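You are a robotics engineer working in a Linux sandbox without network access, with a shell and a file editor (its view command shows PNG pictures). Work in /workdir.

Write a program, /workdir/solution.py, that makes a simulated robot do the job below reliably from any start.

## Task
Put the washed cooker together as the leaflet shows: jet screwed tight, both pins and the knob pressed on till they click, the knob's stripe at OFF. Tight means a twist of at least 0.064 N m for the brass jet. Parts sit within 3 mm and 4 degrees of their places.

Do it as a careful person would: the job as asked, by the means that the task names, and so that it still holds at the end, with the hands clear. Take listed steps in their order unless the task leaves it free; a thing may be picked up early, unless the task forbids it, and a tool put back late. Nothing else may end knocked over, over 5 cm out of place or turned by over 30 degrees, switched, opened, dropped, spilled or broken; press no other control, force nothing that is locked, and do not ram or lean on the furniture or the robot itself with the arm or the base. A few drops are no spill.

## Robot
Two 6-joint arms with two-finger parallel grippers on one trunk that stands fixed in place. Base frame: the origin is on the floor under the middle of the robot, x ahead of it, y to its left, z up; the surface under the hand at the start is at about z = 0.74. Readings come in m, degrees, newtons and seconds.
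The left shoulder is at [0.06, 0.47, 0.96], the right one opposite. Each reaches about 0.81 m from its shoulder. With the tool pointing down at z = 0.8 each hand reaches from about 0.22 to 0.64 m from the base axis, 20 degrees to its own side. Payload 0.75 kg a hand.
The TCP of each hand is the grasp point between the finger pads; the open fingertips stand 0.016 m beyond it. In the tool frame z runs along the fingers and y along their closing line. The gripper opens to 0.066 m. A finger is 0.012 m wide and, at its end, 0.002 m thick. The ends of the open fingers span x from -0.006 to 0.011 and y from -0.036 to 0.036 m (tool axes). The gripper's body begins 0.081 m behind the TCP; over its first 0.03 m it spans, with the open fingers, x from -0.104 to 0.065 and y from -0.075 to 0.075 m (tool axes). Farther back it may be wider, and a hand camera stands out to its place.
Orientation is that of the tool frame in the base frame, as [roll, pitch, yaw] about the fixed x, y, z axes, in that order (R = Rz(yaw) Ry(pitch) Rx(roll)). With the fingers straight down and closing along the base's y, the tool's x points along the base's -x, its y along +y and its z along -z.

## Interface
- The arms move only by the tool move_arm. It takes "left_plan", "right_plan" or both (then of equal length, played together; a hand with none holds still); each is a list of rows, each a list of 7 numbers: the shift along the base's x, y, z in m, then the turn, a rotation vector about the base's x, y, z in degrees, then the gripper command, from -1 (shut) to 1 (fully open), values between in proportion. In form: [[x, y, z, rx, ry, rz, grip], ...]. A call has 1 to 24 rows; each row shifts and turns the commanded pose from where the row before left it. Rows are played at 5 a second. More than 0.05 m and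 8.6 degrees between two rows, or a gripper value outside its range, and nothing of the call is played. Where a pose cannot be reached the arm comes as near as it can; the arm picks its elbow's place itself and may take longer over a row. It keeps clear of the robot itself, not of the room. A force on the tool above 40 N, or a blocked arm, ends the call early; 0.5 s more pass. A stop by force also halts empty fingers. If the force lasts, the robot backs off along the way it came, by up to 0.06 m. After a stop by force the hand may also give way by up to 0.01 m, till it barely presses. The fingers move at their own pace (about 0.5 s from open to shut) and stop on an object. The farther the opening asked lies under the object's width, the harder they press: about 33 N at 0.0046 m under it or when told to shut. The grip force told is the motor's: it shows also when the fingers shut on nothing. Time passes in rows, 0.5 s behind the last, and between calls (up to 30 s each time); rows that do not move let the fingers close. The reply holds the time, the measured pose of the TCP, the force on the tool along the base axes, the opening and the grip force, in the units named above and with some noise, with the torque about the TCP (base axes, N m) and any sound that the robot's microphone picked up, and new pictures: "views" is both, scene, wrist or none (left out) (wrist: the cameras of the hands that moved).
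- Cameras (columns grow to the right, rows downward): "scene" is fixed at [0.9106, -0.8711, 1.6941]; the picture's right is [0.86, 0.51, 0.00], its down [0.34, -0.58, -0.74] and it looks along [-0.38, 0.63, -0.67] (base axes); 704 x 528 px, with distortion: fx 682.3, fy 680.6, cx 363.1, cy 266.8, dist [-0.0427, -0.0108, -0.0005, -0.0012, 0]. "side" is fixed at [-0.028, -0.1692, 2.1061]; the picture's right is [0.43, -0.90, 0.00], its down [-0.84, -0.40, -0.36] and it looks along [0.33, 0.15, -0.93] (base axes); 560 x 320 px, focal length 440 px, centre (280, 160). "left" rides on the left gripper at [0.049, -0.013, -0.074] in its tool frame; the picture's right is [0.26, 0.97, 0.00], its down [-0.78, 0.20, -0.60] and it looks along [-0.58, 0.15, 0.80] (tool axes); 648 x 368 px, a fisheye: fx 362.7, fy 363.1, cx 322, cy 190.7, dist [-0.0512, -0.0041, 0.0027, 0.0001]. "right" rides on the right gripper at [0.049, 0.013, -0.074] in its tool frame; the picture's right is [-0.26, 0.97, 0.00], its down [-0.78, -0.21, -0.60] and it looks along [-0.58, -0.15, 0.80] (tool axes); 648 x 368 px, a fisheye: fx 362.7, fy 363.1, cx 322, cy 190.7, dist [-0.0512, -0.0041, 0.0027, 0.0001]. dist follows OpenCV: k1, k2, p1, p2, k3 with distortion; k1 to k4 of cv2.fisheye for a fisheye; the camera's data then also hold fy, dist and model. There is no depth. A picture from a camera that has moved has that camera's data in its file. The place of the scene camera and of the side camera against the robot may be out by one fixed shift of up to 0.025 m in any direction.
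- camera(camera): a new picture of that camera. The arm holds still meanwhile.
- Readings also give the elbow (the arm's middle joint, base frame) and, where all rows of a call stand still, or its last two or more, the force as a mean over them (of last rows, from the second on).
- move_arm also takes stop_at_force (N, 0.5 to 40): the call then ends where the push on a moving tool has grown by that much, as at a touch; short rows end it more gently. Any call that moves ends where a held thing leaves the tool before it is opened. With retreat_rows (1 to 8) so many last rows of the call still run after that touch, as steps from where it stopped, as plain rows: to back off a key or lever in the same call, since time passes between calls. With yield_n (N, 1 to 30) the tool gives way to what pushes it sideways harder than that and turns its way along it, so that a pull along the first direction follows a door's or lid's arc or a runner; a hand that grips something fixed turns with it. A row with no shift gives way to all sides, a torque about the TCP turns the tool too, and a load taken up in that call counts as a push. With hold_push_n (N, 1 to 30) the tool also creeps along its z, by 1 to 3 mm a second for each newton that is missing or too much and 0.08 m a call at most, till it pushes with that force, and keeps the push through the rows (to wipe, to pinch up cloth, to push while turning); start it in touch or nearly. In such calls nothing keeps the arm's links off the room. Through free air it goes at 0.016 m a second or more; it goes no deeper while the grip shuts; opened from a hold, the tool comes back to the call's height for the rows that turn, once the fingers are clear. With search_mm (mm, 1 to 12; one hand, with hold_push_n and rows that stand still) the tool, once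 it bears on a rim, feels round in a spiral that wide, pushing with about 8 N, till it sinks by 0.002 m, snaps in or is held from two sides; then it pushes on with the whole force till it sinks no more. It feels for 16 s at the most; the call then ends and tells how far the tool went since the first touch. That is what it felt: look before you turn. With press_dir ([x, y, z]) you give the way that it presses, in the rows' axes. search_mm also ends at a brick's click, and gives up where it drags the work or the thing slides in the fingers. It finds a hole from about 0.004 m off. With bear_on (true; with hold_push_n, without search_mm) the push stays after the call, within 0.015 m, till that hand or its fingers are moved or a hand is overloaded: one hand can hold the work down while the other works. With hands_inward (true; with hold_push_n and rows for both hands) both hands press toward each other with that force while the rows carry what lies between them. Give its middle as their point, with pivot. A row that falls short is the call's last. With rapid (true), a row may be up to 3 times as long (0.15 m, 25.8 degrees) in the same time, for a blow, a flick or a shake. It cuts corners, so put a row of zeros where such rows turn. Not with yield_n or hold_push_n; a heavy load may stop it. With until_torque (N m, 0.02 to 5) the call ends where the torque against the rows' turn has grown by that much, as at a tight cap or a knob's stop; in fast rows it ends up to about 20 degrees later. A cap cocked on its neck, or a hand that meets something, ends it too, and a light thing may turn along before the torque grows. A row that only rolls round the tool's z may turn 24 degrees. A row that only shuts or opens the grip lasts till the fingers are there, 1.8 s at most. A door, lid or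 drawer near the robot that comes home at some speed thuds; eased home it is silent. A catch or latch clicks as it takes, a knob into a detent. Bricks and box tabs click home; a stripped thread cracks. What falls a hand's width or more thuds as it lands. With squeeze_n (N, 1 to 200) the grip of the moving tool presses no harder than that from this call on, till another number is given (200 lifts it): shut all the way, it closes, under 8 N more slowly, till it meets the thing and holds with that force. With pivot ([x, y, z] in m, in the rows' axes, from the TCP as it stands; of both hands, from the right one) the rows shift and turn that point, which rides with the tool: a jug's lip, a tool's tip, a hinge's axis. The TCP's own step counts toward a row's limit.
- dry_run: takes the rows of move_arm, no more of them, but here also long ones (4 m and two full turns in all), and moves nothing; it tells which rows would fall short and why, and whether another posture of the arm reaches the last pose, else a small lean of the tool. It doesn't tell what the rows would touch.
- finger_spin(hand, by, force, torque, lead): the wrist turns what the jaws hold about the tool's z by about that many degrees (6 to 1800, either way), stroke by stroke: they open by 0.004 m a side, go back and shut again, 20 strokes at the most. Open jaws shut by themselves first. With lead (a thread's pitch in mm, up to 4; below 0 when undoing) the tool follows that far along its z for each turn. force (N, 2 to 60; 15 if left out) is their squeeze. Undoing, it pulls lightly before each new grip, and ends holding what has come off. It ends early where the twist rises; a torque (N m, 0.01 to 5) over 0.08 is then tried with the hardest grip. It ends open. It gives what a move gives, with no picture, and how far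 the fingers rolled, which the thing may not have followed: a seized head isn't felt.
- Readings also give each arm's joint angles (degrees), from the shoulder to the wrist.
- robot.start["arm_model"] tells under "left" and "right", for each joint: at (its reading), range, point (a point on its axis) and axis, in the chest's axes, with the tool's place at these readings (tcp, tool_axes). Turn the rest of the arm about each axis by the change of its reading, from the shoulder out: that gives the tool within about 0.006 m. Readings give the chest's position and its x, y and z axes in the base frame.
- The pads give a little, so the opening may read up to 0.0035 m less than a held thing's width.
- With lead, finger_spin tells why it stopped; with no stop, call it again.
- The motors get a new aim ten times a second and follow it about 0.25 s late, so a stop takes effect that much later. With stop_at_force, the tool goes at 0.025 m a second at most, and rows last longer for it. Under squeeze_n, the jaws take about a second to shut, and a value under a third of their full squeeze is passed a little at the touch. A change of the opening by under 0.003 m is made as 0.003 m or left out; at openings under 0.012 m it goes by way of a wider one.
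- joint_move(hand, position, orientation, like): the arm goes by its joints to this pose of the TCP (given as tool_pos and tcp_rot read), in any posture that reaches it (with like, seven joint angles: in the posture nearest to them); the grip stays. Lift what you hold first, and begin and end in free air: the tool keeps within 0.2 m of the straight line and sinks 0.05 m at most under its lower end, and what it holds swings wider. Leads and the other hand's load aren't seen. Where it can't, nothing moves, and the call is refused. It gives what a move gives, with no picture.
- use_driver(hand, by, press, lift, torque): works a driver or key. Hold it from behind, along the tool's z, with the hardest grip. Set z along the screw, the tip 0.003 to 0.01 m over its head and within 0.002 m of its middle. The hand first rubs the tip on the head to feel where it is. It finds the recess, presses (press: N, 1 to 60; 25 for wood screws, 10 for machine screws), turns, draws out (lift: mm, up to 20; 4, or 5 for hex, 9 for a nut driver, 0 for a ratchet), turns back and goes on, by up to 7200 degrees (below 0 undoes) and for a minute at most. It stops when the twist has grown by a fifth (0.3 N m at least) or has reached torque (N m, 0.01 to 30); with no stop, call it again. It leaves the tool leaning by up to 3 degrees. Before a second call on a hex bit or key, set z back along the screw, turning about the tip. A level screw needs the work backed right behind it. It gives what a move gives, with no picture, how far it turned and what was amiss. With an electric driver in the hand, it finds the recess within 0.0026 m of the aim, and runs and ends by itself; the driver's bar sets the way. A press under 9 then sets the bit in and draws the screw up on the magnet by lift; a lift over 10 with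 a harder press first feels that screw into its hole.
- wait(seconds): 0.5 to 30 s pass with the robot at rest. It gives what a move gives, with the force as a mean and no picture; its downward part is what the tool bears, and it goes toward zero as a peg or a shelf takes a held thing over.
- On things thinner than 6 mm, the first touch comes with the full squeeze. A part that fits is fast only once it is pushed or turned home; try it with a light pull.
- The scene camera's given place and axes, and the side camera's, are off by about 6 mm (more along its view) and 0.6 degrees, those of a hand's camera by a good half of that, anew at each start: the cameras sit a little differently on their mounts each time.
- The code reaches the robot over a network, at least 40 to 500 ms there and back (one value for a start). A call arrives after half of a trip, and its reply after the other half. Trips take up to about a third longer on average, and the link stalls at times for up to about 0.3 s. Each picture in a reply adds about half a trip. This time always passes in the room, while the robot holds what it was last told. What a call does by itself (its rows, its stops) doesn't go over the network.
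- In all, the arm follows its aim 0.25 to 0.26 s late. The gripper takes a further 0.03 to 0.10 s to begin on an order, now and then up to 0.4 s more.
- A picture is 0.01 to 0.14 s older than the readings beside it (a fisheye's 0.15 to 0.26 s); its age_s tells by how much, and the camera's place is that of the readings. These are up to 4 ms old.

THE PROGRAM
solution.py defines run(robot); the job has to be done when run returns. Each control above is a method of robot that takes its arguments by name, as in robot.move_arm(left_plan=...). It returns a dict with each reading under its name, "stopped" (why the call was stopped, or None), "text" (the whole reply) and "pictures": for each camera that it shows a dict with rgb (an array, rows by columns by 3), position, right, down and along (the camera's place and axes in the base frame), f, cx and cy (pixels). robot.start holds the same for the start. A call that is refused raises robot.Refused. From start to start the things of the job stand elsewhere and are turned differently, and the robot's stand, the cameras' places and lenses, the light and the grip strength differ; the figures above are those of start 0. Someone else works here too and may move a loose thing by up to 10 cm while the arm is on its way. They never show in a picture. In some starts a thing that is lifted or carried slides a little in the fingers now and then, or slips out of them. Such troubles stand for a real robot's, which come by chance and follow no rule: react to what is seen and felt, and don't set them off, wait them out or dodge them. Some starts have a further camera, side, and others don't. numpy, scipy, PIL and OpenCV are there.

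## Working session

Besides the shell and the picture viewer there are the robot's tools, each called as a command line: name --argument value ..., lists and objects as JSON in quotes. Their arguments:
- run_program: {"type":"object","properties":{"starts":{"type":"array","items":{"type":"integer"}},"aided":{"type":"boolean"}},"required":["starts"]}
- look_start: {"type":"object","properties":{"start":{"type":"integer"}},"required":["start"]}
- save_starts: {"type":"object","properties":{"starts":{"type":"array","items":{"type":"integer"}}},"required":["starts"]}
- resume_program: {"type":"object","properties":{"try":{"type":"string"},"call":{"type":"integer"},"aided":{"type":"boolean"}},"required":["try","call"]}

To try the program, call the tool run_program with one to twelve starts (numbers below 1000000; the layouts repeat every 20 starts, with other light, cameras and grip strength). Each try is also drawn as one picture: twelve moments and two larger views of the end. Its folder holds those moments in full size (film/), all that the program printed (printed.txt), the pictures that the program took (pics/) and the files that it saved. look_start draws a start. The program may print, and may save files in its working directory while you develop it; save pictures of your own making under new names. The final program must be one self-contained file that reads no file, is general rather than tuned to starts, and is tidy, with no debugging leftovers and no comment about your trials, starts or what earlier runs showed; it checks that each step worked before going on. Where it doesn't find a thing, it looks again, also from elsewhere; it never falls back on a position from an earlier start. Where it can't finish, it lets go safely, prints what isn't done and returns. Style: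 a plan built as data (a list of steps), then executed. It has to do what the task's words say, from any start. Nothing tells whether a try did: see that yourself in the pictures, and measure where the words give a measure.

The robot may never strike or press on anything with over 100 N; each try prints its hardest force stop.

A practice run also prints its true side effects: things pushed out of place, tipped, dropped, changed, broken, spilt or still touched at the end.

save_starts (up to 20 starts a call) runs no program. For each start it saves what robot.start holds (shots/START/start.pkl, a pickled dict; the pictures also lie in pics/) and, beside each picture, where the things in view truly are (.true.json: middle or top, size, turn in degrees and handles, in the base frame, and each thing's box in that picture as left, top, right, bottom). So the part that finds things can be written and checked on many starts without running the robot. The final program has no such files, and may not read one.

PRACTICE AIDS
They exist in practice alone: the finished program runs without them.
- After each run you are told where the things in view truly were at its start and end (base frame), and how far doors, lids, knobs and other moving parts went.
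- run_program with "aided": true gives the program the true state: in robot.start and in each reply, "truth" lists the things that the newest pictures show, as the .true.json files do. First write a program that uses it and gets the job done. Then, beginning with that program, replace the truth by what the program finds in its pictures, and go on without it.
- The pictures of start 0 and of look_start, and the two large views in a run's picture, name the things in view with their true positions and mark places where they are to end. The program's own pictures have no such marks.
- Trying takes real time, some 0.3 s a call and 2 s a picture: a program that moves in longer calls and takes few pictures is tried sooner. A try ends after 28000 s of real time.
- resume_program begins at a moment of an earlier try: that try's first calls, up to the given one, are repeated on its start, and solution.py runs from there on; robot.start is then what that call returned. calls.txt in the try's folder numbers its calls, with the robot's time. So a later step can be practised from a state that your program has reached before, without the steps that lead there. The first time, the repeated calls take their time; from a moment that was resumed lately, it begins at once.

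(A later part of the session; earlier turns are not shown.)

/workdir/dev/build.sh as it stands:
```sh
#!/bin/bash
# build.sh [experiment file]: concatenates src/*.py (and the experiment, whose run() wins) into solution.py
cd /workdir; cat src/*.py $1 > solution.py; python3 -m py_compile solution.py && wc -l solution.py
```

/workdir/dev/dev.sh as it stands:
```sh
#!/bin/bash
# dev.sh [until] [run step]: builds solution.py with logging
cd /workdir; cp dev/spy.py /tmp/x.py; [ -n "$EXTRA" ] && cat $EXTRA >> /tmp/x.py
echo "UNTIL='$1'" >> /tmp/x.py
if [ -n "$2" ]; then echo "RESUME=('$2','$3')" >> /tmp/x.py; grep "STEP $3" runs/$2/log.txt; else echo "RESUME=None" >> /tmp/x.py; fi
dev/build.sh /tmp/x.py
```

run_program --starts '[200,201,202,203,204,205,206,207,208,209,210,211]'

```text
start 200: the program ran to its end; ended at 2167 s after 1004 calls; force stops 0; side effects: none; picture: runs/046_start200/film.png
truly, at the start (base frame, m): spare cooker body middle [0.495, 0.034, 0.785], turned -93.0 degrees; mixing tube middle [0.63, -0.381, 0.761], turned -91.0 degrees; burner head middle [0.415, -0.189, 0.755], turned -91.0 degrees; brass burner crown middle [0.414, -0.291, 0.754], turned -91.0 degrees; burner cap middle [0.466, -0.377, 0.751], turned -91.0 degrees; drip ring middle [0.584, -0.241, 0.753], turned -91.0 degrees; spare pan support middle [0.573, 0.329, 0.774], turned -89.0 degrees; knob collar middle [0.4, 0.415, 0.748], turned -89.0 degrees; brass jet middle [0.551, -0.38, 0.754], turned 89.0 degrees; spare cooker knob middle [0.378, 0.347, 0.756], turned -121.0 degrees; spark pin middle [0.402, 0.232, 0.765], turned 91.0 degrees; flame sensor middle [0.401, 0.272, 0.765], turned 91.0 degrees; burner tray middle [0.522, -0.277, 0.747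], turned -91.0 degrees; pin block middle [0.402, 0.252, 0.75], turned -89.0 degrees
truly, at the end (base frame, m): spare cooker body middle [0.495, 0.035, 0.785], turned -93.0 degrees; mixing tube middle [0.52, 0.034, 0.809], turned -32.0 degrees; burner head middle [0.52, 0.034, 0.818], turned -117.0 degrees; brass burner crown middle [0.52, 0.035, 0.828], turned -128.0 degrees; burner cap middle [0.52, 0.035, 0.84], turned -117.0 degrees; drip ring middle [0.519, 0.034, 0.819], turned -116.0 degrees; spare pan support middle [0.519, 0.033, 0.84], turned -92.0 degrees; knob collar middle [0.385, -0.048, 0.815], turned -104.0 degrees; brass jet middle [0.52, 0.033, 0.81], turned 106.0 degrees; spare cooker knob middle [0.385, -0.048, 0.832], turned -92.0 degrees; spark pin middle [0.485, 0.072, 0.831], turned 95.0 degrees; flame sensor middle [0.481, -0.002, 0.831], turned 92.0 degrees; pin block middle [0.4, 0.252, 0.75], turned -90.0 degrees; pan support tray middle [0.519, 0.329, 0.747], turned -89.0 degrees; burner tray middle [0.522, -0.277, 0.747], turned -91.0 degrees
drip ring: the drip ring sits askew
pan support: the pan support sits askew
The cooker is put together.

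start 201: the program ran to its end; ended at 1604 s after 925 calls; force stops 0; side effects: none; picture: runs/046_start201/film.png
truly, at the start (base frame, m): spare cooker body middle [0.49, 0.025, 0.785], turned -90.0 degrees; mixing tube middle [0.657, -0.379, 0.761], turned 32.0 degrees; burner head middle [0.409, -0.191, 0.755], turned -91.0 degrees; brass burner crown middle [0.408, -0.293, 0.754], turned -91.0 degrees; burner cap middle [0.46, -0.379, 0.751], turned -91.0 degrees; drip ring middle [0.578, -0.243, 0.753], turned -91.0 degrees; spare pan support middle [0.531, 0.356, 0.774], turned 14.0 degrees; knob collar middle [0.373, 0.41, 0.748], turned -88.0 degrees; brass jet middle [0.545, -0.382, 0.754], turned 89.0 degrees; spare cooker knob middle [0.376, 0.336, 0.756], turned -88.0 degrees; spark pin middle [0.38, 0.227, 0.765], turned 92.0 degrees; flame sensor middle [0.379, 0.267, 0.765], turned 92.0 degrees; pin block middle [0.379, 0.247, 0.75], turned -88.0 degrees; pan support tray middle [0.494, 0.327, 0.747], turned -88.0 degrees; burner tray middle [0.516, -0.278, 0.747], turned -91.0 degrees
truly, at the end (base frame, m): spare cooker body middle [0.49, 0.025, 0.785], turned -90.0 degrees; mixing tube middle [0.515, 0.025, 0.809], turned 67.0 degrees; burner head middle [0.515, 0.024, 0.818], turned -115.0 degrees; brass burner crown middle [0.514, 0.024, 0.828], turned -31.0 degrees; burner cap middle [0.514, 0.024, 0.84], turned -103.0 degrees; drip ring middle [0.514, 0.026, 0.819], turned -40.0 degrees; spare pan support middle [0.515, 0.024, 0.84], turned -1.0 degrees; knob collar middle [0.385, -0.062, 0.815], turned 152.0 degrees; brass jet middle [0.515, 0.025, 0.81], turned 82.0 degrees; spare cooker knob middle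 [0.385, -0.063, 0.832], turned -91.0 degrees; spark pin middle [0.478, 0.062, 0.831], turned 83.0 degrees; flame sensor middle [0.478, -0.012, 0.83], turned 116.0 degrees; pin block middle [0.377, 0.246, 0.75], turned -87.0 degrees; pan support tray middle [0.494, 0.327, 0.747], turned -88.0 degrees; burner tray middle [0.516, -0.278, 0.747], turned -91.0 degrees
brass jet: the fingers met something beside the brass jet
The cooker is put together.

start 202: the program ran to its end; ended at 1501 s after 862 calls; force stops 0; side effects: none; picture: runs/046_start202/film.png
truly, at the start (base frame, m): spare cooker body middle [0.41, -0.058, 0.785], turned -90.0 degrees; mixing tube middle [0.52, -0.479, 0.761], turned -89.0 degrees; burner head middle [0.299, -0.293, 0.755], turned -89.0 degrees; brass burner crown middle [0.301, -0.395, 0.754], turned -89.0 degrees; burner cap middle [0.355, -0.479, 0.751], turned -89.0 degrees; drip ring middle [0.47, -0.34, 0.753], turned -89.0 degrees; spare pan support middle [0.446, 0.259, 0.774], turned 165.0 degrees; knob collar middle [0.283, 0.327, 0.748], turned -89.0 degrees; brass jet middle [0.44, -0.48, 0.754], turned 91.0 degrees; spare cooker knob middle [0.284, 0.253, 0.756], turned -89.0 degrees; spark pin middle [0.285, 0.144, 0.765], turned 91.0 degrees; flame sensor middle [0.285, 0.184, 0.765], turned 91.0 degrees; pin block middle [0.285, 0.164, 0.75], turned -89.0 degrees; pan support tray middle [0.402, 0.24, 0.747], turned -89.0 degrees; burner tray middle [0.408, -0.378, 0.747], turned -89.0 degrees; cooker leaflet middle [0.704, -0.139, 0.873], turned -85.0 degrees
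truly, at the end (base frame, m): spare cooker body middle [0.411, -0.058, 0.785], turned -90.0 degrees; mixing tube middle [0.436, -0.058, 0.809], turned -41.0 degrees; burner head middle [0.435, -0.058, 0.818], turned -77.0 degrees; brass burner crown middle [0.436, -0.058, 0.828], turned -64.0 degrees; burner cap middle [0.436, -0.058, 0.84], turned 20.0 degrees; drip ring middle [0.437, -0.057, 0.819], turned -87.0 degrees; spare pan support middle [0.446, 0.259, 0.774], turned 165.0 degrees; knob collar middle [0.283, 0.327, 0.748], turned -89.0 degrees; spare cooker knob middle [0.284, 0.253, 0.756], turned -89.0 degrees; spark pin middle [0.399, -0.022, 0.831], turned 94.0 degrees; flame sensor middle [0.399, -0.095, 0.83], turned 42.0 degrees; burner tray middle [0.408, -0.377, 0.747], turned -89.0 degrees; pan support tray middle [0.402, 0.24, 0.747], turned -89.0 degrees; pin block middle [0.284, 0.167, 0.75], turned -89.0 degrees; blue t-shirt middle [0.463, 0.7, 0.772], its own corners (two of the hem, then the upper outer ends) [[0.384, 0.695, 0.741], [0.456, 0.704, 0.741], [0.512, 0.601, 0.741], [0.408, 0.776, 0.741]], the middle of its top edge [0.547, 0.677, 0.745], 20% lying open
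spark pin: the spark pin sits askew
spark pin: the spark pin sits askew
spark pin: the spark pin sits askew
spark pin: the spark pin sits askew
spark pin: the spark pin sits askew
spark pin: the spark pin sits askew
Not done: spark pin (straighten), knob collar (set down), knob (press on), knob (straighten), pan support (hinge on), flame sensor (straighten), spark pin (straighten).

start 203: the program ran to its end; ended at 1795 s after 902 calls; force stops 0; side effects: none; picture: runs/046_start203/film.png
truly, at the start (base frame, m): spare cooker body middle [0.45, -0.029, 0.785], turned -88.0 degrees; mixing tube middle [0.574, -0.439, 0.761], turned -129.0 degrees; burner head middle [0.337, -0.257, 0.755], turned -88.0 degrees; brass burner crown middle [0.34, -0.359, 0.754], turned -88.0 degrees; burner cap middle [0.396, -0.442, 0.751], turned -88.0 degrees; drip ring middle [0.508, -0.301, 0.753], turned -88.0 degrees; spare pan support middle [0.498, 0.29, 0.774], turned 12.0 degrees; knob collar middle [0.325, 0.351, 0.748], turned -20.0 degrees; brass jet middle [0.481, -0.441, 0.754], turned 92.0 degrees; spare cooker knob middle [0.337, 0.287, 0.756], turned -88.0 degrees; spark pin middle [0.341, 0.178, 0.765], turned 92.0 degrees; flame sensor middle [0.339, 0.218, 0.765], turned 92.0 degrees; burner tray middle [0.448, -0.339, 0.747], turned -88.0 degrees; pin block middle [0.34, 0.198, 0.75], turned -88.0 degrees; pan support tray middle [0.456, 0.277, 0.747], turned -88.0 degrees
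truly, at the end (base frame, m): spare cooker body middle [0.45, -0.029, 0.785], turned -88.0 degrees; mixing tube middle [0.474, -0.029, 0.809], turned -80.0 degrees; burner head middle [0.474, -0.028, 0.818], turned -75.0 degrees; brass burner crown middle [0.475, -0.028, 0.828], turned -111.0 degrees; burner cap middle [0.475, -0.027, 0.84], turned 23.0 degrees; drip ring middle [0.474, -0.028, 0.819], turned -97.0 degrees; spare pan support middle [0.474, -0.028, 0.84], turned -89.0 degrees; knob collar middle [0.347, -0.121, 0.815], turned -125.0 degrees; spare cooker knob middle [0.347, -0.121, 0.832], turned -88.0 degrees; spark pin middle [0.436, 0.007, 0.831], turned 91.0 degrees; flame sensor middle [0.439, -0.067, 0.831], turned 107.0 degrees; burner tray middle [0.448, -0.339, 0.747], turned -88.0 degrees; pan support tray middle [0.457, 0.276, 0.747], turned -88.0 degrees; pin block middle [0.341, 0.197, 0.75], turned -91.0 degrees; blue t-shirt middle [0.513, 0.749, 0.772], its own corners (two of the hem, then the upper outer ends) [[0.434, 0.745, 0.741], [0.506, 0.753, 0.741], [0.562, 0.651, 0.741], [0.458, 0.826, 0.741]], the middle of its top edge [0.597, 0.727, 0.745], 20% lying open
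flame sensor: the flame sensor does not click
flame sensor: the left arm cannot reach [ 0.437 -0.059  0.862]
The cooker is put together.

start 204: the program ran to its end; ended at 1550 s after 818 calls; force stops 0; side effects: none; picture: runs/046_start204/film.png
truly, at the start (base frame, m): spare cooker body middle [0.48, 0.025, 0.785], turned -88.0 degrees; mixing tube middle [0.626, -0.376, 0.761], turned -90.0 degrees; burner head middle [0.408, -0.188, 0.755], turned -90.0 degrees; brass burner crown middle [0.408, -0.29, 0.754], turned -90.0 degrees; burner cap middle [0.461, -0.375, 0.751], turned -90.0 degrees; drip ring middle [0.578, -0.238, 0.753], turned -90.0 degrees; spare pan support middle [0.565, 0.314, 0.774], turned -90.0 degrees; knob collar middle [0.398, 0.414, 0.748], turned 69.0 degrees; brass jet middle [0.546, -0.377, 0.754], turned 90.0 degrees; spare cooker knob middle [0.393, 0.328, 0.756], turned -90.0 degrees; spark pin middle [0.393, 0.219, 0.765], turned 90.0 degrees; flame sensor middle [0.393, 0.259, 0.765], turned 90.0 degrees; pin block middle [0.393, 0.239, 0.75], turned -90.0 degrees; burner tray middle [0.516, -0.274, 0.747], turned -90.0 degrees; pan support tray middle [0.511, 0.314, 0.747], turned -90.0 degrees
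truly, at the end (base frame, m): spare cooker body middle [0.48, 0.025, 0.785], turned -88.0 degrees; mixing tube middle [0.505, 0.025, 0.809], turned -53.0 degrees; burner head middle [0.506, 0.025, 0.818], turned -124.0 degrees; brass burner crown middle [0.506, 0.025, 0.828], turned -16.0 degrees; burner cap middle [0.506, 0.025, 0.84], turned -99.0 degrees; drip ring middle [0.506, 0.026, 0.819], turned -24.0 degrees; spare pan support middle [0.507, 0.025, 0.84], turned -179.0 degrees; knob collar middle [0.378, -0.066, 0.815], turned 95.0 degrees; brass jet middle [0.505, 0.025, 0.81], turned 80.0 degrees; spare cooker knob middle [0.378, -0.067, 0.832], turned -89.0 degrees; spark pin middle [0.467, 0.061, 0.831], turned 82.0 degrees; flame sensor middle [0.469, -0.013, 0.83], turned 57.0 degrees; pin block middle [0.392, 0.241, 0.75], turned -90.0 degrees; pan support tray middle [0.511, 0.314, 0.747], turned -90.0 degrees; burner tray middle [0.516, -0.274, 0.747], turned -90.0 degrees
The cooker is put together.

start 205: the program ran to its end; ended at 1632 s after 885 calls; force stops 0; side effects: none; picture: runs/046_start205/film.png
truly, at the start (base frame, m): spare cooker body middle [0.51, -0.02, 0.785], turned -90.0 degrees; mixing tube middle [0.752, -0.431, 0.757], turned 168.0 degrees; burner head middle [0.422, -0.223, 0.755], turned -102.0 degrees; brass burner crown middle [0.401, -0.323, 0.754], turned -102.0 degrees; burner cap middle [0.435, -0.417, 0.751], turned -102.0 degrees; drip ring middle [0.578, -0.308, 0.753], turned -102.0 degrees; spare pan support middle [0.546, 0.314, 0.774], turned 102.0 degrees; knob collar middle [0.384, 0.38, 0.748], turned -90.0 degrees; brass jet middle [0.518, -0.437, 0.754], turned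 78.0 degrees; spare cooker knob middle [0.383, 0.306, 0.756], turned -90.0 degrees; spark pin middle [0.383, 0.197, 0.765], turned 90.0 degrees; flame sensor middle [0.383, 0.237, 0.765], turned 90.0 degrees; pin block middle [0.383, 0.217, 0.75], turned -90.0 degrees; pan support tray middle [0.501, 0.291, 0.747], turned -90.0 degrees; burner tray middle [0.51, -0.33, 0.747], turned -102.0 degrees
truly, at the end (base frame, m): spare cooker body middle [0.511, -0.02, 0.785], turned -90.0 degrees; mixing tube middle [0.537, -0.02, 0.809], turned -144.0 degrees; burner head middle [0.537, -0.02, 0.818], turned -126.0 degrees; brass burner crown middle [0.537, -0.02, 0.828], turned -30.0 degrees; burner cap middle [0.537, -0.02, 0.84], turned -101.0 degrees; drip ring middle [0.537, -0.02, 0.819], turned -15.0 degrees; spare pan support middle [0.546, 0.314, 0.774], turned 102.0 degrees; knob collar middle [0.384, 0.38, 0.748], turned -90.0 degrees; brass jet middle [0.536, -0.02, 0.81], turned 76.0 degrees; spare cooker knob middle [0.383, 0.306, 0.756], turned -90.0 degrees; spark pin middle [0.499, 0.017, 0.832], turned 84.0 degrees; flame sensor middle [0.501, -0.056, 0.832], turned 30.0 degrees; pin block middle [0.382, 0.218, 0.75], turned -91.0 degrees; burner tray middle [0.51, -0.33, 0.747], turned -102.0 degrees; pan support tray middle [0.501, 0.291, 0.747], turned -90.0 degrees
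flame sensor: the flame sensor sits askew
flame sensor: the flame sensor sits askew
flame sensor: the flame sensor sits askew
flame sensor: the flame sensor sits askew
flame sensor: the flame sensor sits askew
flame sensor: the flame sensor sits askew
Not done: flame sensor (straighten), spark pin (straighten), knob collar (set down), knob (press on), knob (straighten), pan support (hinge on), flame sensor (straighten), spark pin (straighten).

start 206: the program ran to its end; ended at 1603 s after 833 calls; force stops 0; side effects: none; picture: runs/046_start206/film.png
truly, at the start (base frame, m): spare cooker body middle [0.468, -0.012, 0.785], turned -89.0 degrees; mixing tube middle [0.579, -0.435, 0.761], turned 63.0 degrees; burner head middle [0.332, -0.256, 0.755], turned -86.0 degrees; brass burner crown middle [0.338, -0.358, 0.754], turned -86.0 degrees; burner cap middle [0.397, -0.439, 0.751], turned -86.0 degrees; drip ring middle [0.505, -0.295, 0.753], turned -86.0 degrees; spare pan support middle [0.503, 0.288, 0.774], turned -88.0 degrees; knob collar middle [0.327, 0.369, 0.748], turned -88.0 degrees; brass jet middle [0.482, -0.436, 0.754], turned 94.0 degrees; spare cooker knob middle [0.366, 0.308, 0.756], turned -172.0 degrees; spark pin middle [0.335, 0.186, 0.765], turned 92.0 degrees; flame sensor middle [0.333, 0.226, 0.765], turned 92.0 degrees; pin block middle [0.334, 0.206, 0.75], turned -88.0 degrees; pan support tray middle [0.449, 0.286, 0.747], turned -88.0 degrees; burner tray middle [0.445, -0.335, 0.747], turned -86.0 degrees
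truly, at the end (base frame, m): spare cooker body middle [0.468, -0.012, 0.785], turned -89.0 degrees; mixing tube middle [0.493, -0.012, 0.809], turned 113.0 degrees; burner head middle [0.493, -0.012, 0.818], turned -120.0 degrees; brass burner crown middle [0.493, -0.011, 0.828], turned -1.0 degrees; burner cap middle [0.494, -0.011, 0.84], turned 22.0 degrees; drip ring middle [0.492, -0.011, 0.819], turned -37.0 degrees; spare pan support middle [0.493, -0.013, 0.84], turned -180.0 degrees; knob collar middle [0.364, -0.102, 0.815], turned 167.0 degrees; brass jet middle [0.493, -0.012, 0.81], turned 80.0 degrees; spare cooker knob middle [0.364, -0.102, 0.832], turned -89.0 degrees; spark pin middle [0.455, 0.024, 0.831], turned 92.0 degrees; flame sensor middle [0.456, -0.049, 0.831], turned 60.0 degrees; burner tray middle [0.445, -0.335, 0.747], turned -86.0 degrees; pan support tray middle [0.449, 0.286, 0.747], turned -88.0 degrees; pin block middle [0.333, 0.207, 0.75], turned -88.0 degrees
The cooker is put together.

start 207: the program ran to its end; ended at 1696 s after 931 calls; force stops 0; side effects: none; picture: runs/046_start207/film.png
truly, at the start (base frame, m): spare cooker body middle [0.436, -0.015, 0.785], turned -93.0 degrees; mixing tube middle [0.568, -0.435, 0.761], turned -88.0 degrees; burner head middle [0.343, -0.254, 0.755], turned -88.0 degrees; brass burner crown middle [0.347, -0.356, 0.754], turned -88.0 degrees; burner cap middle [0.403, -0.439, 0.751], turned -88.0 degrees; drip ring middle [0.515, -0.298, 0.753], turned -88.0 degrees; spare pan support middle [0.463, 0.277, 0.774], turned -1.0 degrees; knob collar middle [0.319, 0.372, 0.748], turned -90.0 degrees; brass jet middle [0.488, -0.438, 0.754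], turned 92.0 degrees; spare cooker knob middle [0.319, 0.298, 0.756], turned -90.0 degrees; spark pin middle [0.319, 0.189, 0.765], turned 90.0 degrees; flame sensor middle [0.319, 0.229, 0.765], turned 90.0 degrees; pin block middle [0.319, 0.209, 0.75], turned -90.0 degrees; pan support tray middle [0.437, 0.284, 0.747], turned -90.0 degrees; burner tray middle [0.454, -0.336, 0.747], turned -88.0 degrees
truly, at the end (base frame, m): spare cooker body middle [0.436, -0.015, 0.785], turned -93.0 degrees; mixing tube middle [0.461, -0.016, 0.809], turned -41.0 degrees; burner head middle [0.46, -0.017, 0.818], turned -101.0 degrees; brass burner crown middle [0.46, -0.018, 0.828], turned -124.0 degrees; burner cap middle [0.46, -0.018, 0.84], turned 19.0 degrees; drip ring middle [0.461, -0.015, 0.819], turned -56.0 degrees; spare pan support middle [0.462, -0.016, 0.84], turned -93.0 degrees; knob collar middle [0.327, -0.098, 0.815], turned -70.0 degrees; brass jet middle [0.461, -0.016, 0.81], turned 148.0 degrees; spare cooker knob middle [0.327, -0.098, 0.832], turned -93.0 degrees; spark pin middle [0.426, 0.022, 0.831], turned 85.0 degrees; flame sensor middle [0.422, -0.052, 0.832], turned 118.0 degrees; burner tray middle [0.454, -0.336, 0.747], turned -88.0 degrees; pan support tray middle [0.437, 0.284, 0.747], turned -90.0 degrees; pin block middle [0.32, 0.21, 0.75], turned -92.0 degrees; blue t-shirt middle [0.513, 0.75, 0.772], its own corners (two of the hem, then the upper outer ends) [[0.434, 0.745, 0.741], [0.506, 0.754, 0.741], [0.562, 0.651, 0.741], [0.458, 0.826, 0.741]], the middle of its top edge [0.597, 0.727, 0.745], 20% lying open
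spark pin: the spark pin sits askew
The cooker is put together.

start 208: the program ran to its end; ended at 1634 s after 885 calls; force stops 0; side effects: none; picture: runs/046_start208/film.png
truly, at the start (base frame, m): spare cooker body middle [0.456, -0.025, 0.785], turned -94.0 degrees; mixing tube middle [0.57, -0.433, 0.761], turned -90.0 degrees; burner head middle [0.352, -0.244, 0.755], turned -90.0 degrees; brass burner crown middle [0.352, -0.346, 0.754], turned -90.0 degrees; burner cap middle [0.405, -0.431, 0.751], turned -90.0 degrees; drip ring middle [0.522, -0.294, 0.753], turned -90.0 degrees; spare pan support middle [0.51, 0.286, 0.774], turned -164.0 degrees; knob collar middle [0.328, 0.382, 0.748], turned -84.0 degrees; brass jet middle [0.49, -0.433, 0.754], turned 90.0 degrees; spare cooker knob middle [0.336, 0.309, 0.756], turned -84.0 degrees; spark pin middle [0.348, 0.2, 0.765], turned 96.0 degrees; flame sensor middle [0.344, 0.24, 0.765], turned 96.0 degrees; pin block middle [0.346, 0.22, 0.75], turned -84.0 degrees; pan support tray middle [0.455, 0.307, 0.747], turned -84.0 degrees; burner tray middle [0.46, -0.33, 0.747], turned -90.0 degrees; cooker leaflet middle [0.767, 0.08, 0.873], turned -91.0 degrees
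truly, at the end (base frame, m): spare cooker body middle [0.457, -0.025, 0.785], turned -94.0 degrees; mixing tube middle [0.482, -0.027, 0.809], turned -47.0 degrees; burner head middle [0.481, -0.028, 0.818], turned -70.0 degrees; brass burner crown middle [0.48, -0.028, 0.828], turned -10.0 degrees; burner cap middle [0.481, -0.028, 0.84], turned 14.0 degrees; drip ring middle [0.482, -0.028, 0.819], turned -74.0 degrees; spare pan support middle [0.484, -0.028, 0.84], turned 88.0 degrees; knob collar middle [0.346, -0.106, 0.815], turned -64.0 degrees; spare cooker knob middle [0.346, -0.106, 0.832], turned -93.0 degrees; spark pin middle [0.448, 0.013, 0.831], turned 84.0 degrees; flame sensor middle [0.442, -0.061, 0.83], turned 140.0 degrees; burner tray middle [0.46, -0.33, 0.747], turned -90.0 degrees; pan support tray middle [0.455, 0.307, 0.747], turned -84.0 degrees; pin block middle [0.346, 0.219, 0.75], turned -83.0 degrees
The cooker is put together.

start 209: the program ran to its end; ended at 1938 s after 1112 calls; force stops 0; side effects: none; picture: runs/046_start209/film.png
truly, at the start (base frame, m): spare cooker body middle [0.431, -0.029, 0.785], turned -92.0 degrees; mixing tube middle [0.487, -0.427, 0.761], turned 0.0 degrees; burner head middle [0.302, -0.244, 0.755], turned -90.0 degrees; brass burner crown middle [0.302, -0.346, 0.754], turned -90.0 degrees; burner cap middle [0.355, -0.431, 0.751], turned -90.0 degrees; drip ring middle [0.472, -0.294, 0.753], turned -90.0 degrees; spare pan support middle [0.467, 0.283, 0.774], turned -88.0 degrees; knob collar middle [0.292, 0.364, 0.748], turned -88.0 degrees; brass jet middle [0.44, -0.433, 0.754], turned 90.0 degrees; spare cooker knob middle [0.295, 0.29, 0.756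], turned -88.0 degrees; spark pin middle [0.3, 0.181, 0.765], turned 92.0 degrees; flame sensor middle [0.298, 0.221, 0.765], turned 92.0 degrees; pin block middle [0.299, 0.201, 0.75], turned -88.0 degrees; burner tray middle [0.41, -0.33, 0.747], turned -90.0 degrees; pan support tray middle [0.413, 0.281, 0.747], turned -88.0 degrees; cooker leaflet middle [0.718, -0.05, 0.873], turned -92.0 degrees
truly, at the end (base frame, m): spare cooker body middle [0.431, -0.029, 0.785], turned -92.0 degrees; mixing tube middle [0.456, -0.03, 0.809], turned 47.0 degrees; burner head middle [0.456, -0.031, 0.818], turned -91.0 degrees; brass burner crown middle [0.456, -0.031, 0.828], turned -7.0 degrees; burner cap middle [0.456, -0.032, 0.84], turned 17.0 degrees; drip ring middle [0.457, -0.031, 0.819], turned -82.0 degrees; spare pan support middle [0.457, -0.032, 0.84], turned 177.0 degrees; knob collar middle [0.322, -0.113, 0.815], turned -54.0 degrees; spare cooker knob middle [0.322, -0.113, 0.832], turned -92.0 degrees; spark pin middle [0.42, 0.009, 0.831], turned 88.0 degrees; flame sensor middle [0.417, -0.065, 0.832], turned 130.0 degrees; burner tray middle [0.41, -0.33, 0.747], turned -90.0 degrees; pan support tray middle [0.418, 0.279, 0.747], turned -88.0 degrees; pin block middle [0.301, 0.199, 0.75], turned -88.0 degrees; blue t-shirt middle [0.463, 0.749, 0.772], its own corners (two of the hem, then the upper outer ends) [[0.384, 0.745, 0.741], [0.456, 0.753, 0.741], [0.512, 0.651, 0.741], [0.408, 0.826, 0.741]], the middle of its top edge [0.547, 0.727, 0.745], 20% lying open
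spark pin: the spark pin sits askew
spark pin: the spark pin sits askew
spark pin: the spark pin sits askew
spark pin: the spark pin sits askew
spark pin: the spark pin sits askew
The cooker is put together.

start 210: the program ran to its end; ended at 1743 s after 832 calls; force stops 0; side effects: none; picture: runs/046_start210/film.png
truly, at the start (base frame, m): spare cooker body middle [0.408, 0.028, 0.785], turned -88.0 degrees; mixing tube middle [0.527, -0.388, 0.761], turned -90.0 degrees; burner head middle [0.31, -0.199, 0.755], turned -90.0 degrees; brass burner crown middle [0.31, -0.301, 0.754], turned -90.0 degrees; burner cap middle [0.362, -0.386, 0.751], turned -90.0 degrees; drip ring middle [0.48, -0.249, 0.753], turned -90.0 degrees; spare pan support middle [0.472, 0.335, 0.774], turned -89.0 degrees; knob collar middle [0.298, 0.421, 0.748], turned -89.0 degrees; brass jet middle [0.447, -0.388, 0.754], turned 90.0 degrees; spare cooker knob middle [0.276, 0.34, 0.756], turned 160.0 degrees; spark pin middle [0.301, 0.238, 0.765], turned 91.0 degrees; flame sensor middle [0.301, 0.278, 0.765], turned 91.0 degrees; pin block middle [0.301, 0.258, 0.75], turned -89.0 degrees; pan support tray middle [0.418, 0.335, 0.747], turned -89.0 degrees; burner tray middle [0.418, -0.285, 0.747], turned -90.0 degrees
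truly, at the end (base frame, m): spare cooker body middle [0.408, 0.028, 0.785], turned -88.0 degrees; mixing tube middle [0.433, 0.029, 0.809], turned -52.0 degrees; burner head middle [0.432, 0.029, 0.818], turned -122.0 degrees; brass burner crown middle [0.433, 0.029, 0.828], turned -17.0 degrees; burner cap middle [0.433, 0.029, 0.84], turned -112.0 degrees; drip ring middle [0.433, 0.029, 0.819], turned -64.0 degrees; spare pan support middle [0.434, 0.028, 0.84], turned -179.0 degrees; knob collar middle [0.306, -0.063, 0.815], turned -61.0 degrees; spare cooker knob middle [0.306, -0.063, 0.832], turned -88.0 degrees; spark pin middle [0.395, 0.065, 0.831], turned 93.0 degrees; flame sensor middle [0.397, -0.009, 0.831], turned 72.0 degrees; pan support tray middle [0.418, 0.335, 0.747], turned -89.0 degrees; pin block middle [0.3, 0.259, 0.75], turned -89.0 degrees; burner tray middle [0.418, -0.285, 0.747], turned -90.0 degrees
The cooker is put together.

start 211: the program ran to its end; ended at 1681 s after 807 calls; force stops 0; side effects: none; picture: runs/046_start211/film.png
truly, at the start (base frame, m): spare cooker body middle [0.436, 0.029, 0.785], turned -94.0 degrees; mixing tube middle [0.574, -0.389, 0.761], turned -88.0 degrees; burner head middle [0.35, -0.207, 0.755], turned -88.0 degrees; brass burner crown middle [0.353, -0.309, 0.754], turned -88.0 degrees; burner cap middle [0.409, -0.392, 0.751], turned -88.0 degrees; drip ring middle [0.522, -0.252, 0.753], turned -88.0 degrees; spare pan support middle [0.504, 0.342, 0.774], turned -90.0 degrees; knob collar middle [0.331, 0.429, 0.748], turned -90.0 degrees; brass jet middle [0.494, -0.392, 0.754], turned 92.0 degrees; spare cooker knob middle [0.32, 0.347, 0.756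], turned 164.0 degrees; spark pin middle [0.332, 0.246, 0.765], turned 90.0 degrees; flame sensor middle [0.332, 0.286, 0.765], turned 90.0 degrees; pin block middle [0.332, 0.266, 0.75], turned -90.0 degrees; pan support tray middle [0.45, 0.342, 0.747], turned -90.0 degrees; burner tray middle [0.461, -0.29, 0.747], turned -88.0 degrees; cooker leaflet middle [0.745, 0.091, 0.873], turned -89.0 degrees
truly, at the end (base frame, m): spare cooker body middle [0.437, 0.029, 0.785], turned -94.0 degrees; mixing tube middle [0.462, 0.027, 0.809], turned -46.0 degrees; burner head middle [0.461, 0.026, 0.818], turned -32.0 degrees; brass burner crown middle [0.461, 0.026, 0.828], turned -7.0 degrees; burner cap middle [0.461, 0.027, 0.84], turned -92.0 degrees; drip ring middle [0.461, 0.027, 0.819], turned -37.0 degrees; spare pan support middle [0.46, 0.026, 0.84], turned -94.0 degrees; knob collar middle [0.326, -0.052, 0.815], turned -88.0 degrees; spare cooker knob middle [0.326, -0.052, 0.832], turned -93.0 degrees; spark pin middle [0.427, 0.067, 0.831], turned 75.0 degrees; flame sensor middle [0.422, -0.007, 0.832], turned 84.0 degrees; pin block middle [0.331, 0.268, 0.75], turned -90.0 degrees; pan support tray middle [0.45, 0.342, 0.747], turned -90.0 degrees; burner tray middle [0.461, -0.29, 0.747], turned -88.0 degrees
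pan support: stopped in row 11 (left hand): the held thing left the tool; the commanded pose is now the measured one
The cooker is put together.
```

```bash
cd /workdir; ls runs/046_start202 runs/046_start202/pics | head -30; ls runs/046_start202/pics | wc -l; tail -5 runs/046_start202/calls.txt; cat dev/spy.py; cat dev/verdict.py; cat dev/fake.py; cat dev/drw.py
```

```text
runs/046_start202:
calls.txt
film
film.png
pics
printed.txt
solution.py

runs/046_start202/pics:
000_left.json
000_left.png
000_right.json
000_right.png
000_scene.json
000_scene.png
000_side.json
000_side.png
007_left.json
007_left.png
010_left.json
010_left.png
013_left.json
013_left.png
017_left.json
017_left.png
020_left.json
020_left.png
024_left.json
024_left.png
027_left.json
304
858 1492.6 s move_arm
859 1493.9 s move_arm
860 1495.1 s move_arm
861 1496.0 s move_arm
862 1500.9 s move_arm


# ================= development logging (never part of the final file)
import pickle, time, traceback, glob as _glob, os as _os
np.set_printoptions(suppress=True, linewidth=220, precision=1)
SHORT={'spare cooker body':'body','mixing tube':'tube','burner head':'head','brass burner crown':'crown','burner cap':'cap','drip ring':'ring','spare pan support':'supp','knob collar':'collar','brass jet':'jet','spare cooker knob':'knob','spark pin':'spark','flame sensor':'sensor','pin block':'block','pan support tray':'trayL','burner tray':'trayR','cooker leaflet':'leaf'}
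NAME={'jet':JET,'tube':TUBE,'sensor':SENSOR,'spark':SPARK,'head':HEAD,'crown':CROWN,'cap':CAP,'ring':RING,'collar':COLLAR,'knob':KNOB,'supp':SUPPORT}
KEY={p:n for n,p in NAME.items()}
TRUTH={}; LOG=[]; _f=open('log.txt','w'); _t0=time.time(); _R=[None]; _TAG=['']
def log(*a): print(f'[{_R[0].n}]',*a,file=_f,flush=True)
def note(reply):
    for t in reply.get('truth',[]) or []: TRUTH[SHORT.get(t['name'],t['name'])]=t
class Spy:
    def __init__(s,r): s.r=r; s.start=r.start; s.Refused=r.Refused; s.n=0; note(r.start); _R[0]=s
    def __getattr__(s,k):
        def f(**kw):
            out=getattr(s.r,k)(**kw); s.n+=1; note(out); s.last=out
            if out.get('stopped'): log('   STOP',out['stopped'][:80])
            if out.get('heard'): log('   HEARD',out['heard'])
            if 'out of reach' in out['text']: log('   SHORT',[l for l in out['text'].split('\n') if 'out of reach' in l])
            return out
        return f
def mm(g): return np.r_[g[:3]*1e3,g[3:]/DEG]
def tcooker():
    t=TRUTH['body']; return upright([*t['centre'][:2],COOKER_TOP],t['yaw']+90)@frame([24.7*MM,0,0])
def own(arm,part):
    t=TRUTH[KEY[part]]; return arm.cooker@inverse(tcooker())@upright([*t['centre'][:2],t['foot_top_z'][0]],t['yaw']+90)
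def terr(arm,part,pose):
    if KEY[part] not in TRUTH or 'body' not in TRUTH: return ''
    o=own(arm,part); return f"T-err {(pose[:3,3]-o[:3,3])*1e3}"+(f" yaw {wrap(yaw_of(pose)-yaw_of(o),part.period):.0f}" if part.period else '')+f" Ttilt {TRUTH[KEY[part]]['tilt']}"
def rel(part):
    if KEY[part] not in TRUTH or 'body' not in TRUTH: return ''
    t=TRUTH[KEY[part]]; p=carry(inverse(tcooker()),[*t['centre'][:2],t['foot_top_z'][0]])
    return f"T-seat {(p-part.seat)*1e3} yaw {wrap(t['yaw']-TRUTH['body']['yaw']):.0f} Ttilt {t['tilt']}"
def hook(owner,name,after=None,before=None):
    old=getattr(owner,name) if owner else globals()[name]
    def new(*a,**k):
        tag=_TAG[0]; _TAG[0]=name if name not in('look','look_at','settle','sink','dab','read','rest') else tag
        try:
            b=before(*a,**k) if before else None
            r=old(*a,**k)
        finally: _TAG[0]=tag
        if after: after(r,b,*a,**k)
        return r
    if owner: setattr(owner,name,new)
    else: globals()[name]=new
def _look(v,b,h):
    LOG.append(dict(n=_R[0].n,tag=_TAG[0],side=h.side,pic={k:x for k,x in v.picture.items() if k!='truth'},joints=v.joints,tool=v.tool,pose=v.pose,open=v.opening,truth=dict(TRUTH),cooker=h.cooker,part=KEY.get(h.part),held=h.held,step=_STEP[0],
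        places={KEY[p]:x for p,x in h.places.items()},fitted=[KEY[p] for p in h.fitted]))
_STEP=['']
hook(Arm,'look',_look)
hook(Scout,'calibrate',lambda r,b,h: log(h.side,'calibrated',h.errors[:9]/DEG,h.errors[9:12]*1e3,h.errors[12:]/DEG,'cooker',h.cooker[:2,3]*1e3,round(yaw_of(h.cooker),1)))
hook(Scout,'survey',lambda r,b,h,parts,*a: [log('  survey',KEY[p],(h.places[p][:3,3]*1e3,terr(h,p,h.places[p])) if p in h.places else 'NONE') for p in parts])
hook(Scout,'find',lambda r,b,h,p: log('  found',h.side,h.places[p][:3,3]*1e3,terr(h,p,h.places[p]),'looks',len(LOG)-b),lambda h,p:len(LOG))
hook(Scout,'find_cooker',lambda r,b,h: log('  find_cooker',h.side,mm(gap(b,h.cooker))),lambda h:h.cooker)
_FIT=[None]
def _lastfit(r,b,*a,**k): _FIT[0]=r; _FITS.append(r)
_FITS=[]
hook(None,'fit_shape',_lastfit)
def shares(b): return ' '.join(f'{f.matched:.0f}/{f.share:.2f}' for f in _FITS[b:][:3])
def nf(*a,**k): del _FITS[:]; return 0
hook(Scout,'see_cooker',lambda r,b,h,*a: log('  see_cooker',r,mm(gap(b,h.cooker)),shares(0)),lambda h,*a:(nf(),h.cooker)[1])
hook(Hand,'pick',None,lambda h,v,p,lean,turn,skew: log('  pick lean',lean,'skew',skew,'azimuth',round(wrap(facing(grasp_pose(p,h.places[p],turn,lean)))),'radial',round(h.azimuth(h.places[p][:3,3])),'facing',round(heading((h.cooker[:3,:3]@h.bearing)[:,1])-90),'radial',round(h.azimuth(h.seat(p)[:3,3]))) or nf())
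_SP=[]
hook(Scout,'examine',lambda r,b,h,p,g: log('    examine',len(r[0]),f'{r[1].merit:.2f} {r[1].share:.2f} at',p.middle(r[1].pose)*1e3,'tilt',round(tilt_of(r[1].pose)),round(heading(r[1].pose[:3,2]))))
hook(Scout,'guesses',lambda r,b,h,views,p,near,within,*a: _STEP[0] and log('    guesses',len(a),within,[(np.round(p.middle(x)*1e3).astype(int).tolist(),round(tilt_of(x))) for x in r],f'{time.time()-b:.0f}s'),lambda *a:time.time())
def _held0(h,v):
    s=shares(0) if _TAG[0]=='x' else ''; nf(); return h.held
hook(Hand,'see_held',lambda r,b,h,v: log('  held',mm(gap(b,h.held)),shares(0),len(_FITS),'open',round(h.opening*1e3,1),terr(h,h.part,v.tool@h.held)),_held0)
hook(Arm,'sink',lambda r,b,h,pose,*a,**k: log('  sink',mm(gap(pose,h.tool)),'F',h.reply[h.side+'_contact_force'],shares(0) if not h.part else rel(h.part)))
hook(Arm,'settle',lambda r,b,h,pose,*a,**k: log('  settle',_R[0].n-b,mm(gap(pose,h.tool))),lambda *a,**k:_R[0].n)
hook(None,'dab',lambda r,b,h,point: log('  dab at',about('z',h.azimuth(point)).T@(point-h.seat(h.part)[:3,3])*1e3,'->',r*1e3,rel(h.part)))
hook(Hand,'let_go',None,lambda h:log('  before let go',about('z',h.azimuth(h.foot)).T@(h.foot-h.seat(h.part)[:3,3])*1e3,'push',h.push[2]))
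hook(Hand,'leave',lambda r,b,h,p: log('  left',b,'->',rel(p)),lambda h,p:rel(p))
def _rest(r,b,h,*a,**k):
    if k.get('push') is not None and h.part: log('    push',h.push[2],about('z',h.azimuth(h.foot)).T@(h.foot-h.seat(h.part)[:3,3])*1e3,'rot',about('z',h.azimuth(h.foot)).T@gap(h.aim,h.tool)[3:]/DEG,'F',h.reply[h.side+'_contact_force'],rel(h.part))
hook(Arm,'rest',_rest)
_OP=[]
hook(Arm,'read',lambda r,b,h,reply:_OP.append((h.opening*1e3,reply[h.side+'_torque'][2])))
def _tw0(*a): del _OP[:]; return TRUTH.get('jet',{}).get('yaw',0)
hook(None,'stroke',lambda r,b,h,grasp,first: log('  stroke',first,r,np.array(_OP)[1:,0],'T',np.round(np.array(_OP)[1:,1]*100).astype(int),'turned',wrap(TRUTH.get('jet',{}).get('yaw',0)-b),rel(JET)),_tw0)
def _insp(r,b,h,p,asides):
    g=gap(h.seat(p),r.pose); log('  inspect',h.cooker[:3,:3].T@g[:3]*1e3,h.cooker[:3,:3].T@g[3:]/DEG,f'{r.matched:.0f}/{r.share:.2f}','cooker',shares(0)[:15],'|',rel(p))
hook(Hand,'inspect',_insp,nf)
hook(Hand,'recover',None,lambda h,keep: log('  RECOVER',traceback.format_exc().strip().split('\n')[-1][19:110],TRUTH.get(KEY.get(h.part)) if 'left the tool' in h.reply['text'] else ''))
hook(None,'next_leg',lambda r,b,*a: log('  leg',round(r.cost),r.hand.side,'seat' if r.goal.pose is None else (r.goal.pose[:3,3]*1e3,round(tilt_of(r.goal.pose)),r.goal.taker.side),r[3:4],f'{time.time()-b:.0f}s'),lambda *a:time.time())
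def _pack(job):
    def k(d): return {KEY[p]:x for p,x in d.items()}
    hands={s:{**{a:b for a,b in h.__dict__.items() if a not in('robot','fitted','places','part','chain','strays','misses')},'chain':h.chain.__dict__,'places':k(h.places),'part':KEY.get(h.part)} for s,h in job.hands.items()}
    return _R[0].n,hands,k(job.fitted),job.busy.side,{KEY[p]:h.side for p,h in job.keepers.items()},dict(TRUTH)
def key(step): return KEY[step[1]]+('R' if step.if_needed else {'tighten':'T','straighten':'S'}.get(step[0].__name__,''))
def _step0(job,step,count):
    if count or _STEP[0]==key(step): return log('  again',key(step),count)
    _STEP[0]=key(step); log('STEP',_STEP[0],f'{time.time()-_t0:.0f}s'); _os.path.exists(f'cp_{_STEP[0]}.pkl') or pickle.dump(_pack(job),open(f'cp_{_STEP[0]}.pkl','wb')); pickle.dump(LOG,open('log.pkl','wb'))
hook(Job,'attempt',None,_step0)
_run=run
def run(robot):
    robot=Spy(robot)
    try:
        keys=[key(s) for s in PLAN]
        if UNTIL: del PLAN[keys.index(UNTIL)+1:]
        if RESUME:
            n,hands,fitted,busy,sides,T=pickle.load(open(f'/workdir/runs/{RESUME[0]}/cp_{RESUME[1]}.pkl','rb')); robot.n=n; TRUTH.update(T)
            def k(d): return {NAME[p]:x for p,x in d.items()}
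            job=Job.__new__(Job); job.fitted=k(fitted); job.hands={}; job.pending=PLAN[keys.index(RESUME[1]):]
            for s,d in hands.items():
                h=job.hands[s]=Hand.__new__(Hand); h.sounds=[]; h.adrift=False; h.__dict__.update(d); h.robot=robot; h.fitted=job.fitted; h.places=k(d['places']); h.part=NAME.get(d['part']); h.chain=Chain.__new__(Chain); h.chain.__dict__.update(d['chain']); h.strays=set(); h.misses=[]
            job.busy=job.hands[busy]; job.keepers={NAME[p]:job.hands[s] for p,s in sides.items()}
            job.work(); job.finish(); log('PENDING',[key(s) for s in job.pending])
        else: _run(robot)
    except Exception:
        log('CRASH',traceback.format_exc()); print(traceback.format_exc()[-120:])
    finally:
        log('END',f'{time.time()-_t0:.0f}s'); pickle.dump(LOG,open('log.pkl','wb'))
import pickle,glob,sys,numpy as np
from core import *
NAME={'jet':JET,'tube':TUBE,'sensor':SENSOR,'spark':SPARK,'head':HEAD,'crown':CROWN,'cap':CAP,'ring':RING,'collar':COLLAR,'knob':KNOB,'supp':SUPPORT}
def verdict(pat):
    for d in sorted(glob.glob(f'/workdir/runs/{pat}*')):
        try: L=pickle.load(open(d+'/log.pkl','rb')); T=L[-1]['truth']; b=T['body']
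        except Exception: print(d[-12:],'no log'); continue
        C=upright([*b['centre'][:2],COOKER_TOP],b['yaw']+90)@frame([24.7*MM,0,0]); o=''
        for n,p in NAME.items():
            if n not in T: continue
            t=T[n]; q=(carry(inverse(C),[*t['centre'][:2],t['foot_top_z'][0]])-p.seat)*1e3; y=wrap(t['yaw']-b['yaw'],p.period) if n in('knob','supp') else 0
            bad=flat(q)>3 or abs(q[2])>2.5 or t['tilt']>3 or abs(y)>3
            if bad or n in('sensor','spark','knob','supp'): o+=f" {n}{'!' if bad else ''} {flat(q):.0f}/{q[2]:.0f}/t{t['tilt']}"+(f'/y{y:.0f}' if n in('knob','supp') else '')
        print(d.split('/')[-1],o)
import pickle,numpy as np,time
from core import *
NAME={'jet':JET,'tube':TUBE,'sensor':SENSOR,'spark':SPARK,'head':HEAD,'crown':CROWN,'cap':CAP,'ring':RING,'collar':COLLAR,'knob':KNOB,'supp':SUPPORT}
KEY={p:n for n,p in NAME.items()}
def load(run,step):
    n,hands,fitted,busy,sides,T=pickle.load(open(f'/workdir/runs/{run}/cp_{step}.pkl','rb'))
    def k(d): return {NAME[p]:x for p,x in d.items()}
    H={}; F=k(fitted)
    for s,d in hands.items():
        h=H[s]=Hand.__new__(Hand); h.__dict__.update(d); h.fitted=F; h.places=k(d['places']); h.part=None; h.chain=Chain.__new__(Chain); h.chain.__dict__.update(d['chain']); h.strays=set(); h.misses=[]
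    return H
def view_of(e):
    v=View(e['pic'],e['pose']); v.tool,v.joints,v.opening=e['tool'],e['joints'],e['open']; v.mask_fingers(v.tool,v.opening); return v
import cv2,numpy as np
from core import *
def crop(v,part,pose,half=40,z=5,txt='',solids=None):
    c=v.project(part.middle(pose)).astype(int)
    im=np.pad(v.rgb,((300,300),(300,300),(0,0)))[c[1]+300-half:c[1]+300+half,c[0]+300-half:c[0]+300+half]
    if im.shape[:2]!=(2*half,2*half): im=np.zeros((2*half,2*half,3),np.uint8)
    im=cv2.resize(im,None,fx=z,fy=z,interpolation=cv2.INTER_CUBIC)
    pts,_=edges_of(solids or part.solids)(v,pose)
    for p in v.project(carry(pose,pts)):
        q=((p-c+half+0.5)*z-0.5).astype(int); cv2.circle(im,tuple(q.tolist()),1,(255,0,0),-1)
    cv2.putText(im,txt,(3,14),0,0.45,(0,0,255),1)
    return im
def save(ims,cols=4,fn='/workdir/tmp/a.png'):
    ims=list(ims)
    while len(ims)%cols: ims.append(ims[0]*0)
    cv2.imwrite(fn,np.vstack([np.hstack(ims[i:i+cols]) for i in range(0,len(ims),cols)])[...,::-1])
```

View /workdir/runs/046_start202/film.png

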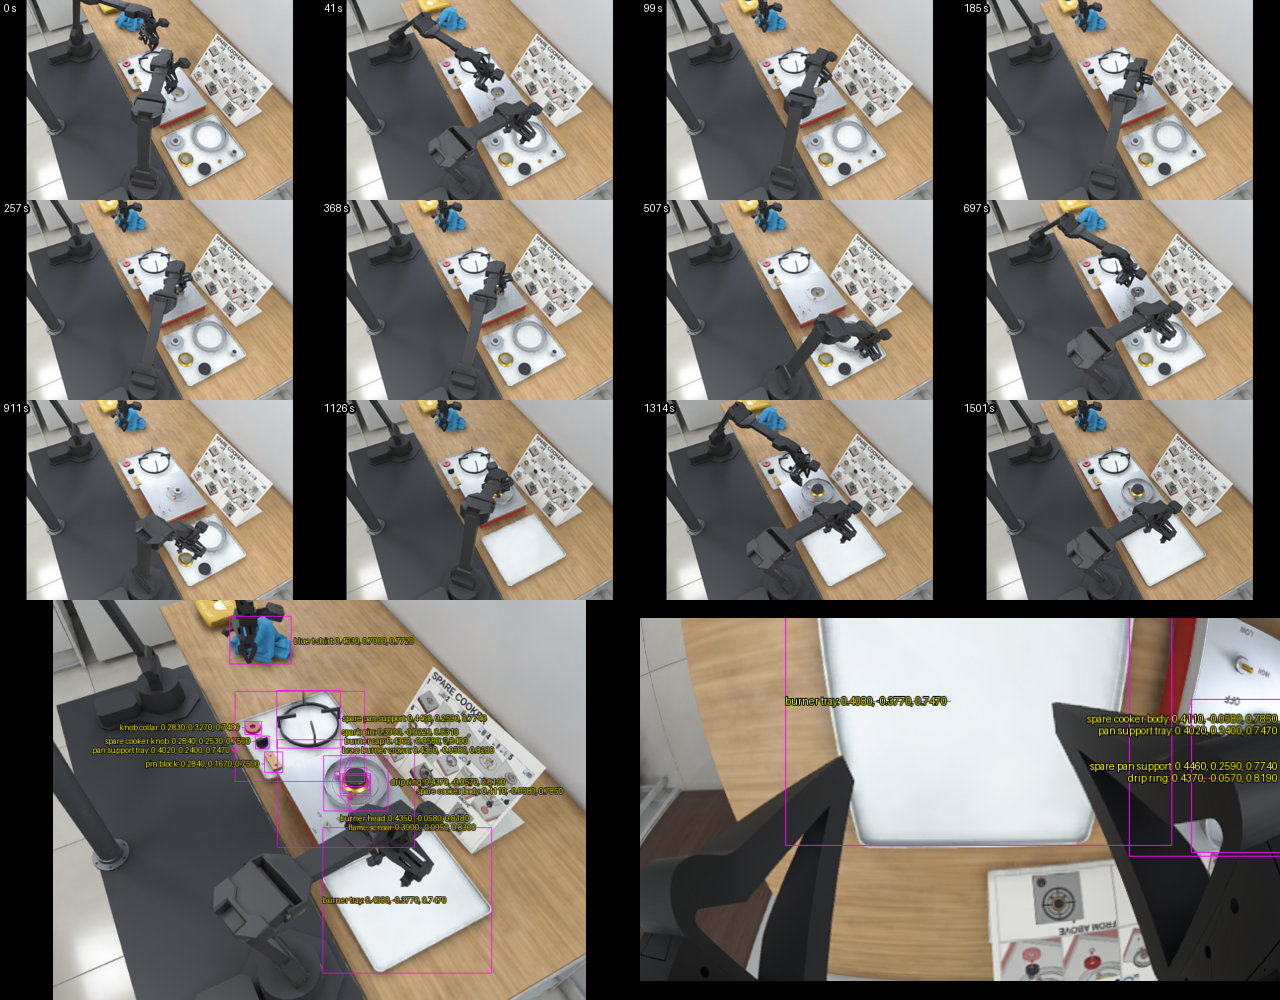

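```bash
cd /workdir; python3 - <<'EOF'
import glob,cv2,numpy as np
ims=[]
for r in ('202','205','209'):
    f=sorted(glob.glob(f'runs/046_start{r}/pics/*.png'),key=lambda s:int(s.split('/')[-1].split('_')[0]))
    print(r,[x.split('/')[-1] for x in f[-16:]])
    if r!='209':
        for x in f[-14:-2:2]: ims.append(cv2.imread(x))
cv2.imwrite('tmp/a.png',np.vstack([np.hstack(ims[i:i+3]) for i in range(0,12,3)]))
EOF
dev/dev.sh sparkR; grep -n "keys.index(UNTIL)" solution.py
```

```text
202 ['835_left.png', '838_left.png', '844_left.png', '862_left.png', '865_left.png', '868_left.png', '871_left.png', '874_left.png', '877_left.png', '882_left.png', '900_left.png', '903_left.png', '906_left.png', '909_left.png', '912_left.png', '915_left.png']
205 ['859_right.png', '863_right.png', '868_right.png', '888_right.png', '891_right.png', '894_right.png', '897_right.png', '900_right.png', '903_right.png', '908_right.png', '926_right.png', '929_right.png', '932_right.png', '935_right.png', '938_right.png', '941_right.png']
209 ['1091_left.png', '1094_left.png', '1100_left.png', '1121_left.png', '1124_left.png', '1127_left.png', '1130_left.png', '1133_left.png', '1136_left.png', '1141_left.png', '1158_left.png', '1162_left.png', '1165_left.png', '1168_left.png', '1171_left.png', '1174_left.png']
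2054 solution.py
2039:        if UNTIL: del PLAN[keys.index(UNTIL)+1:]
```

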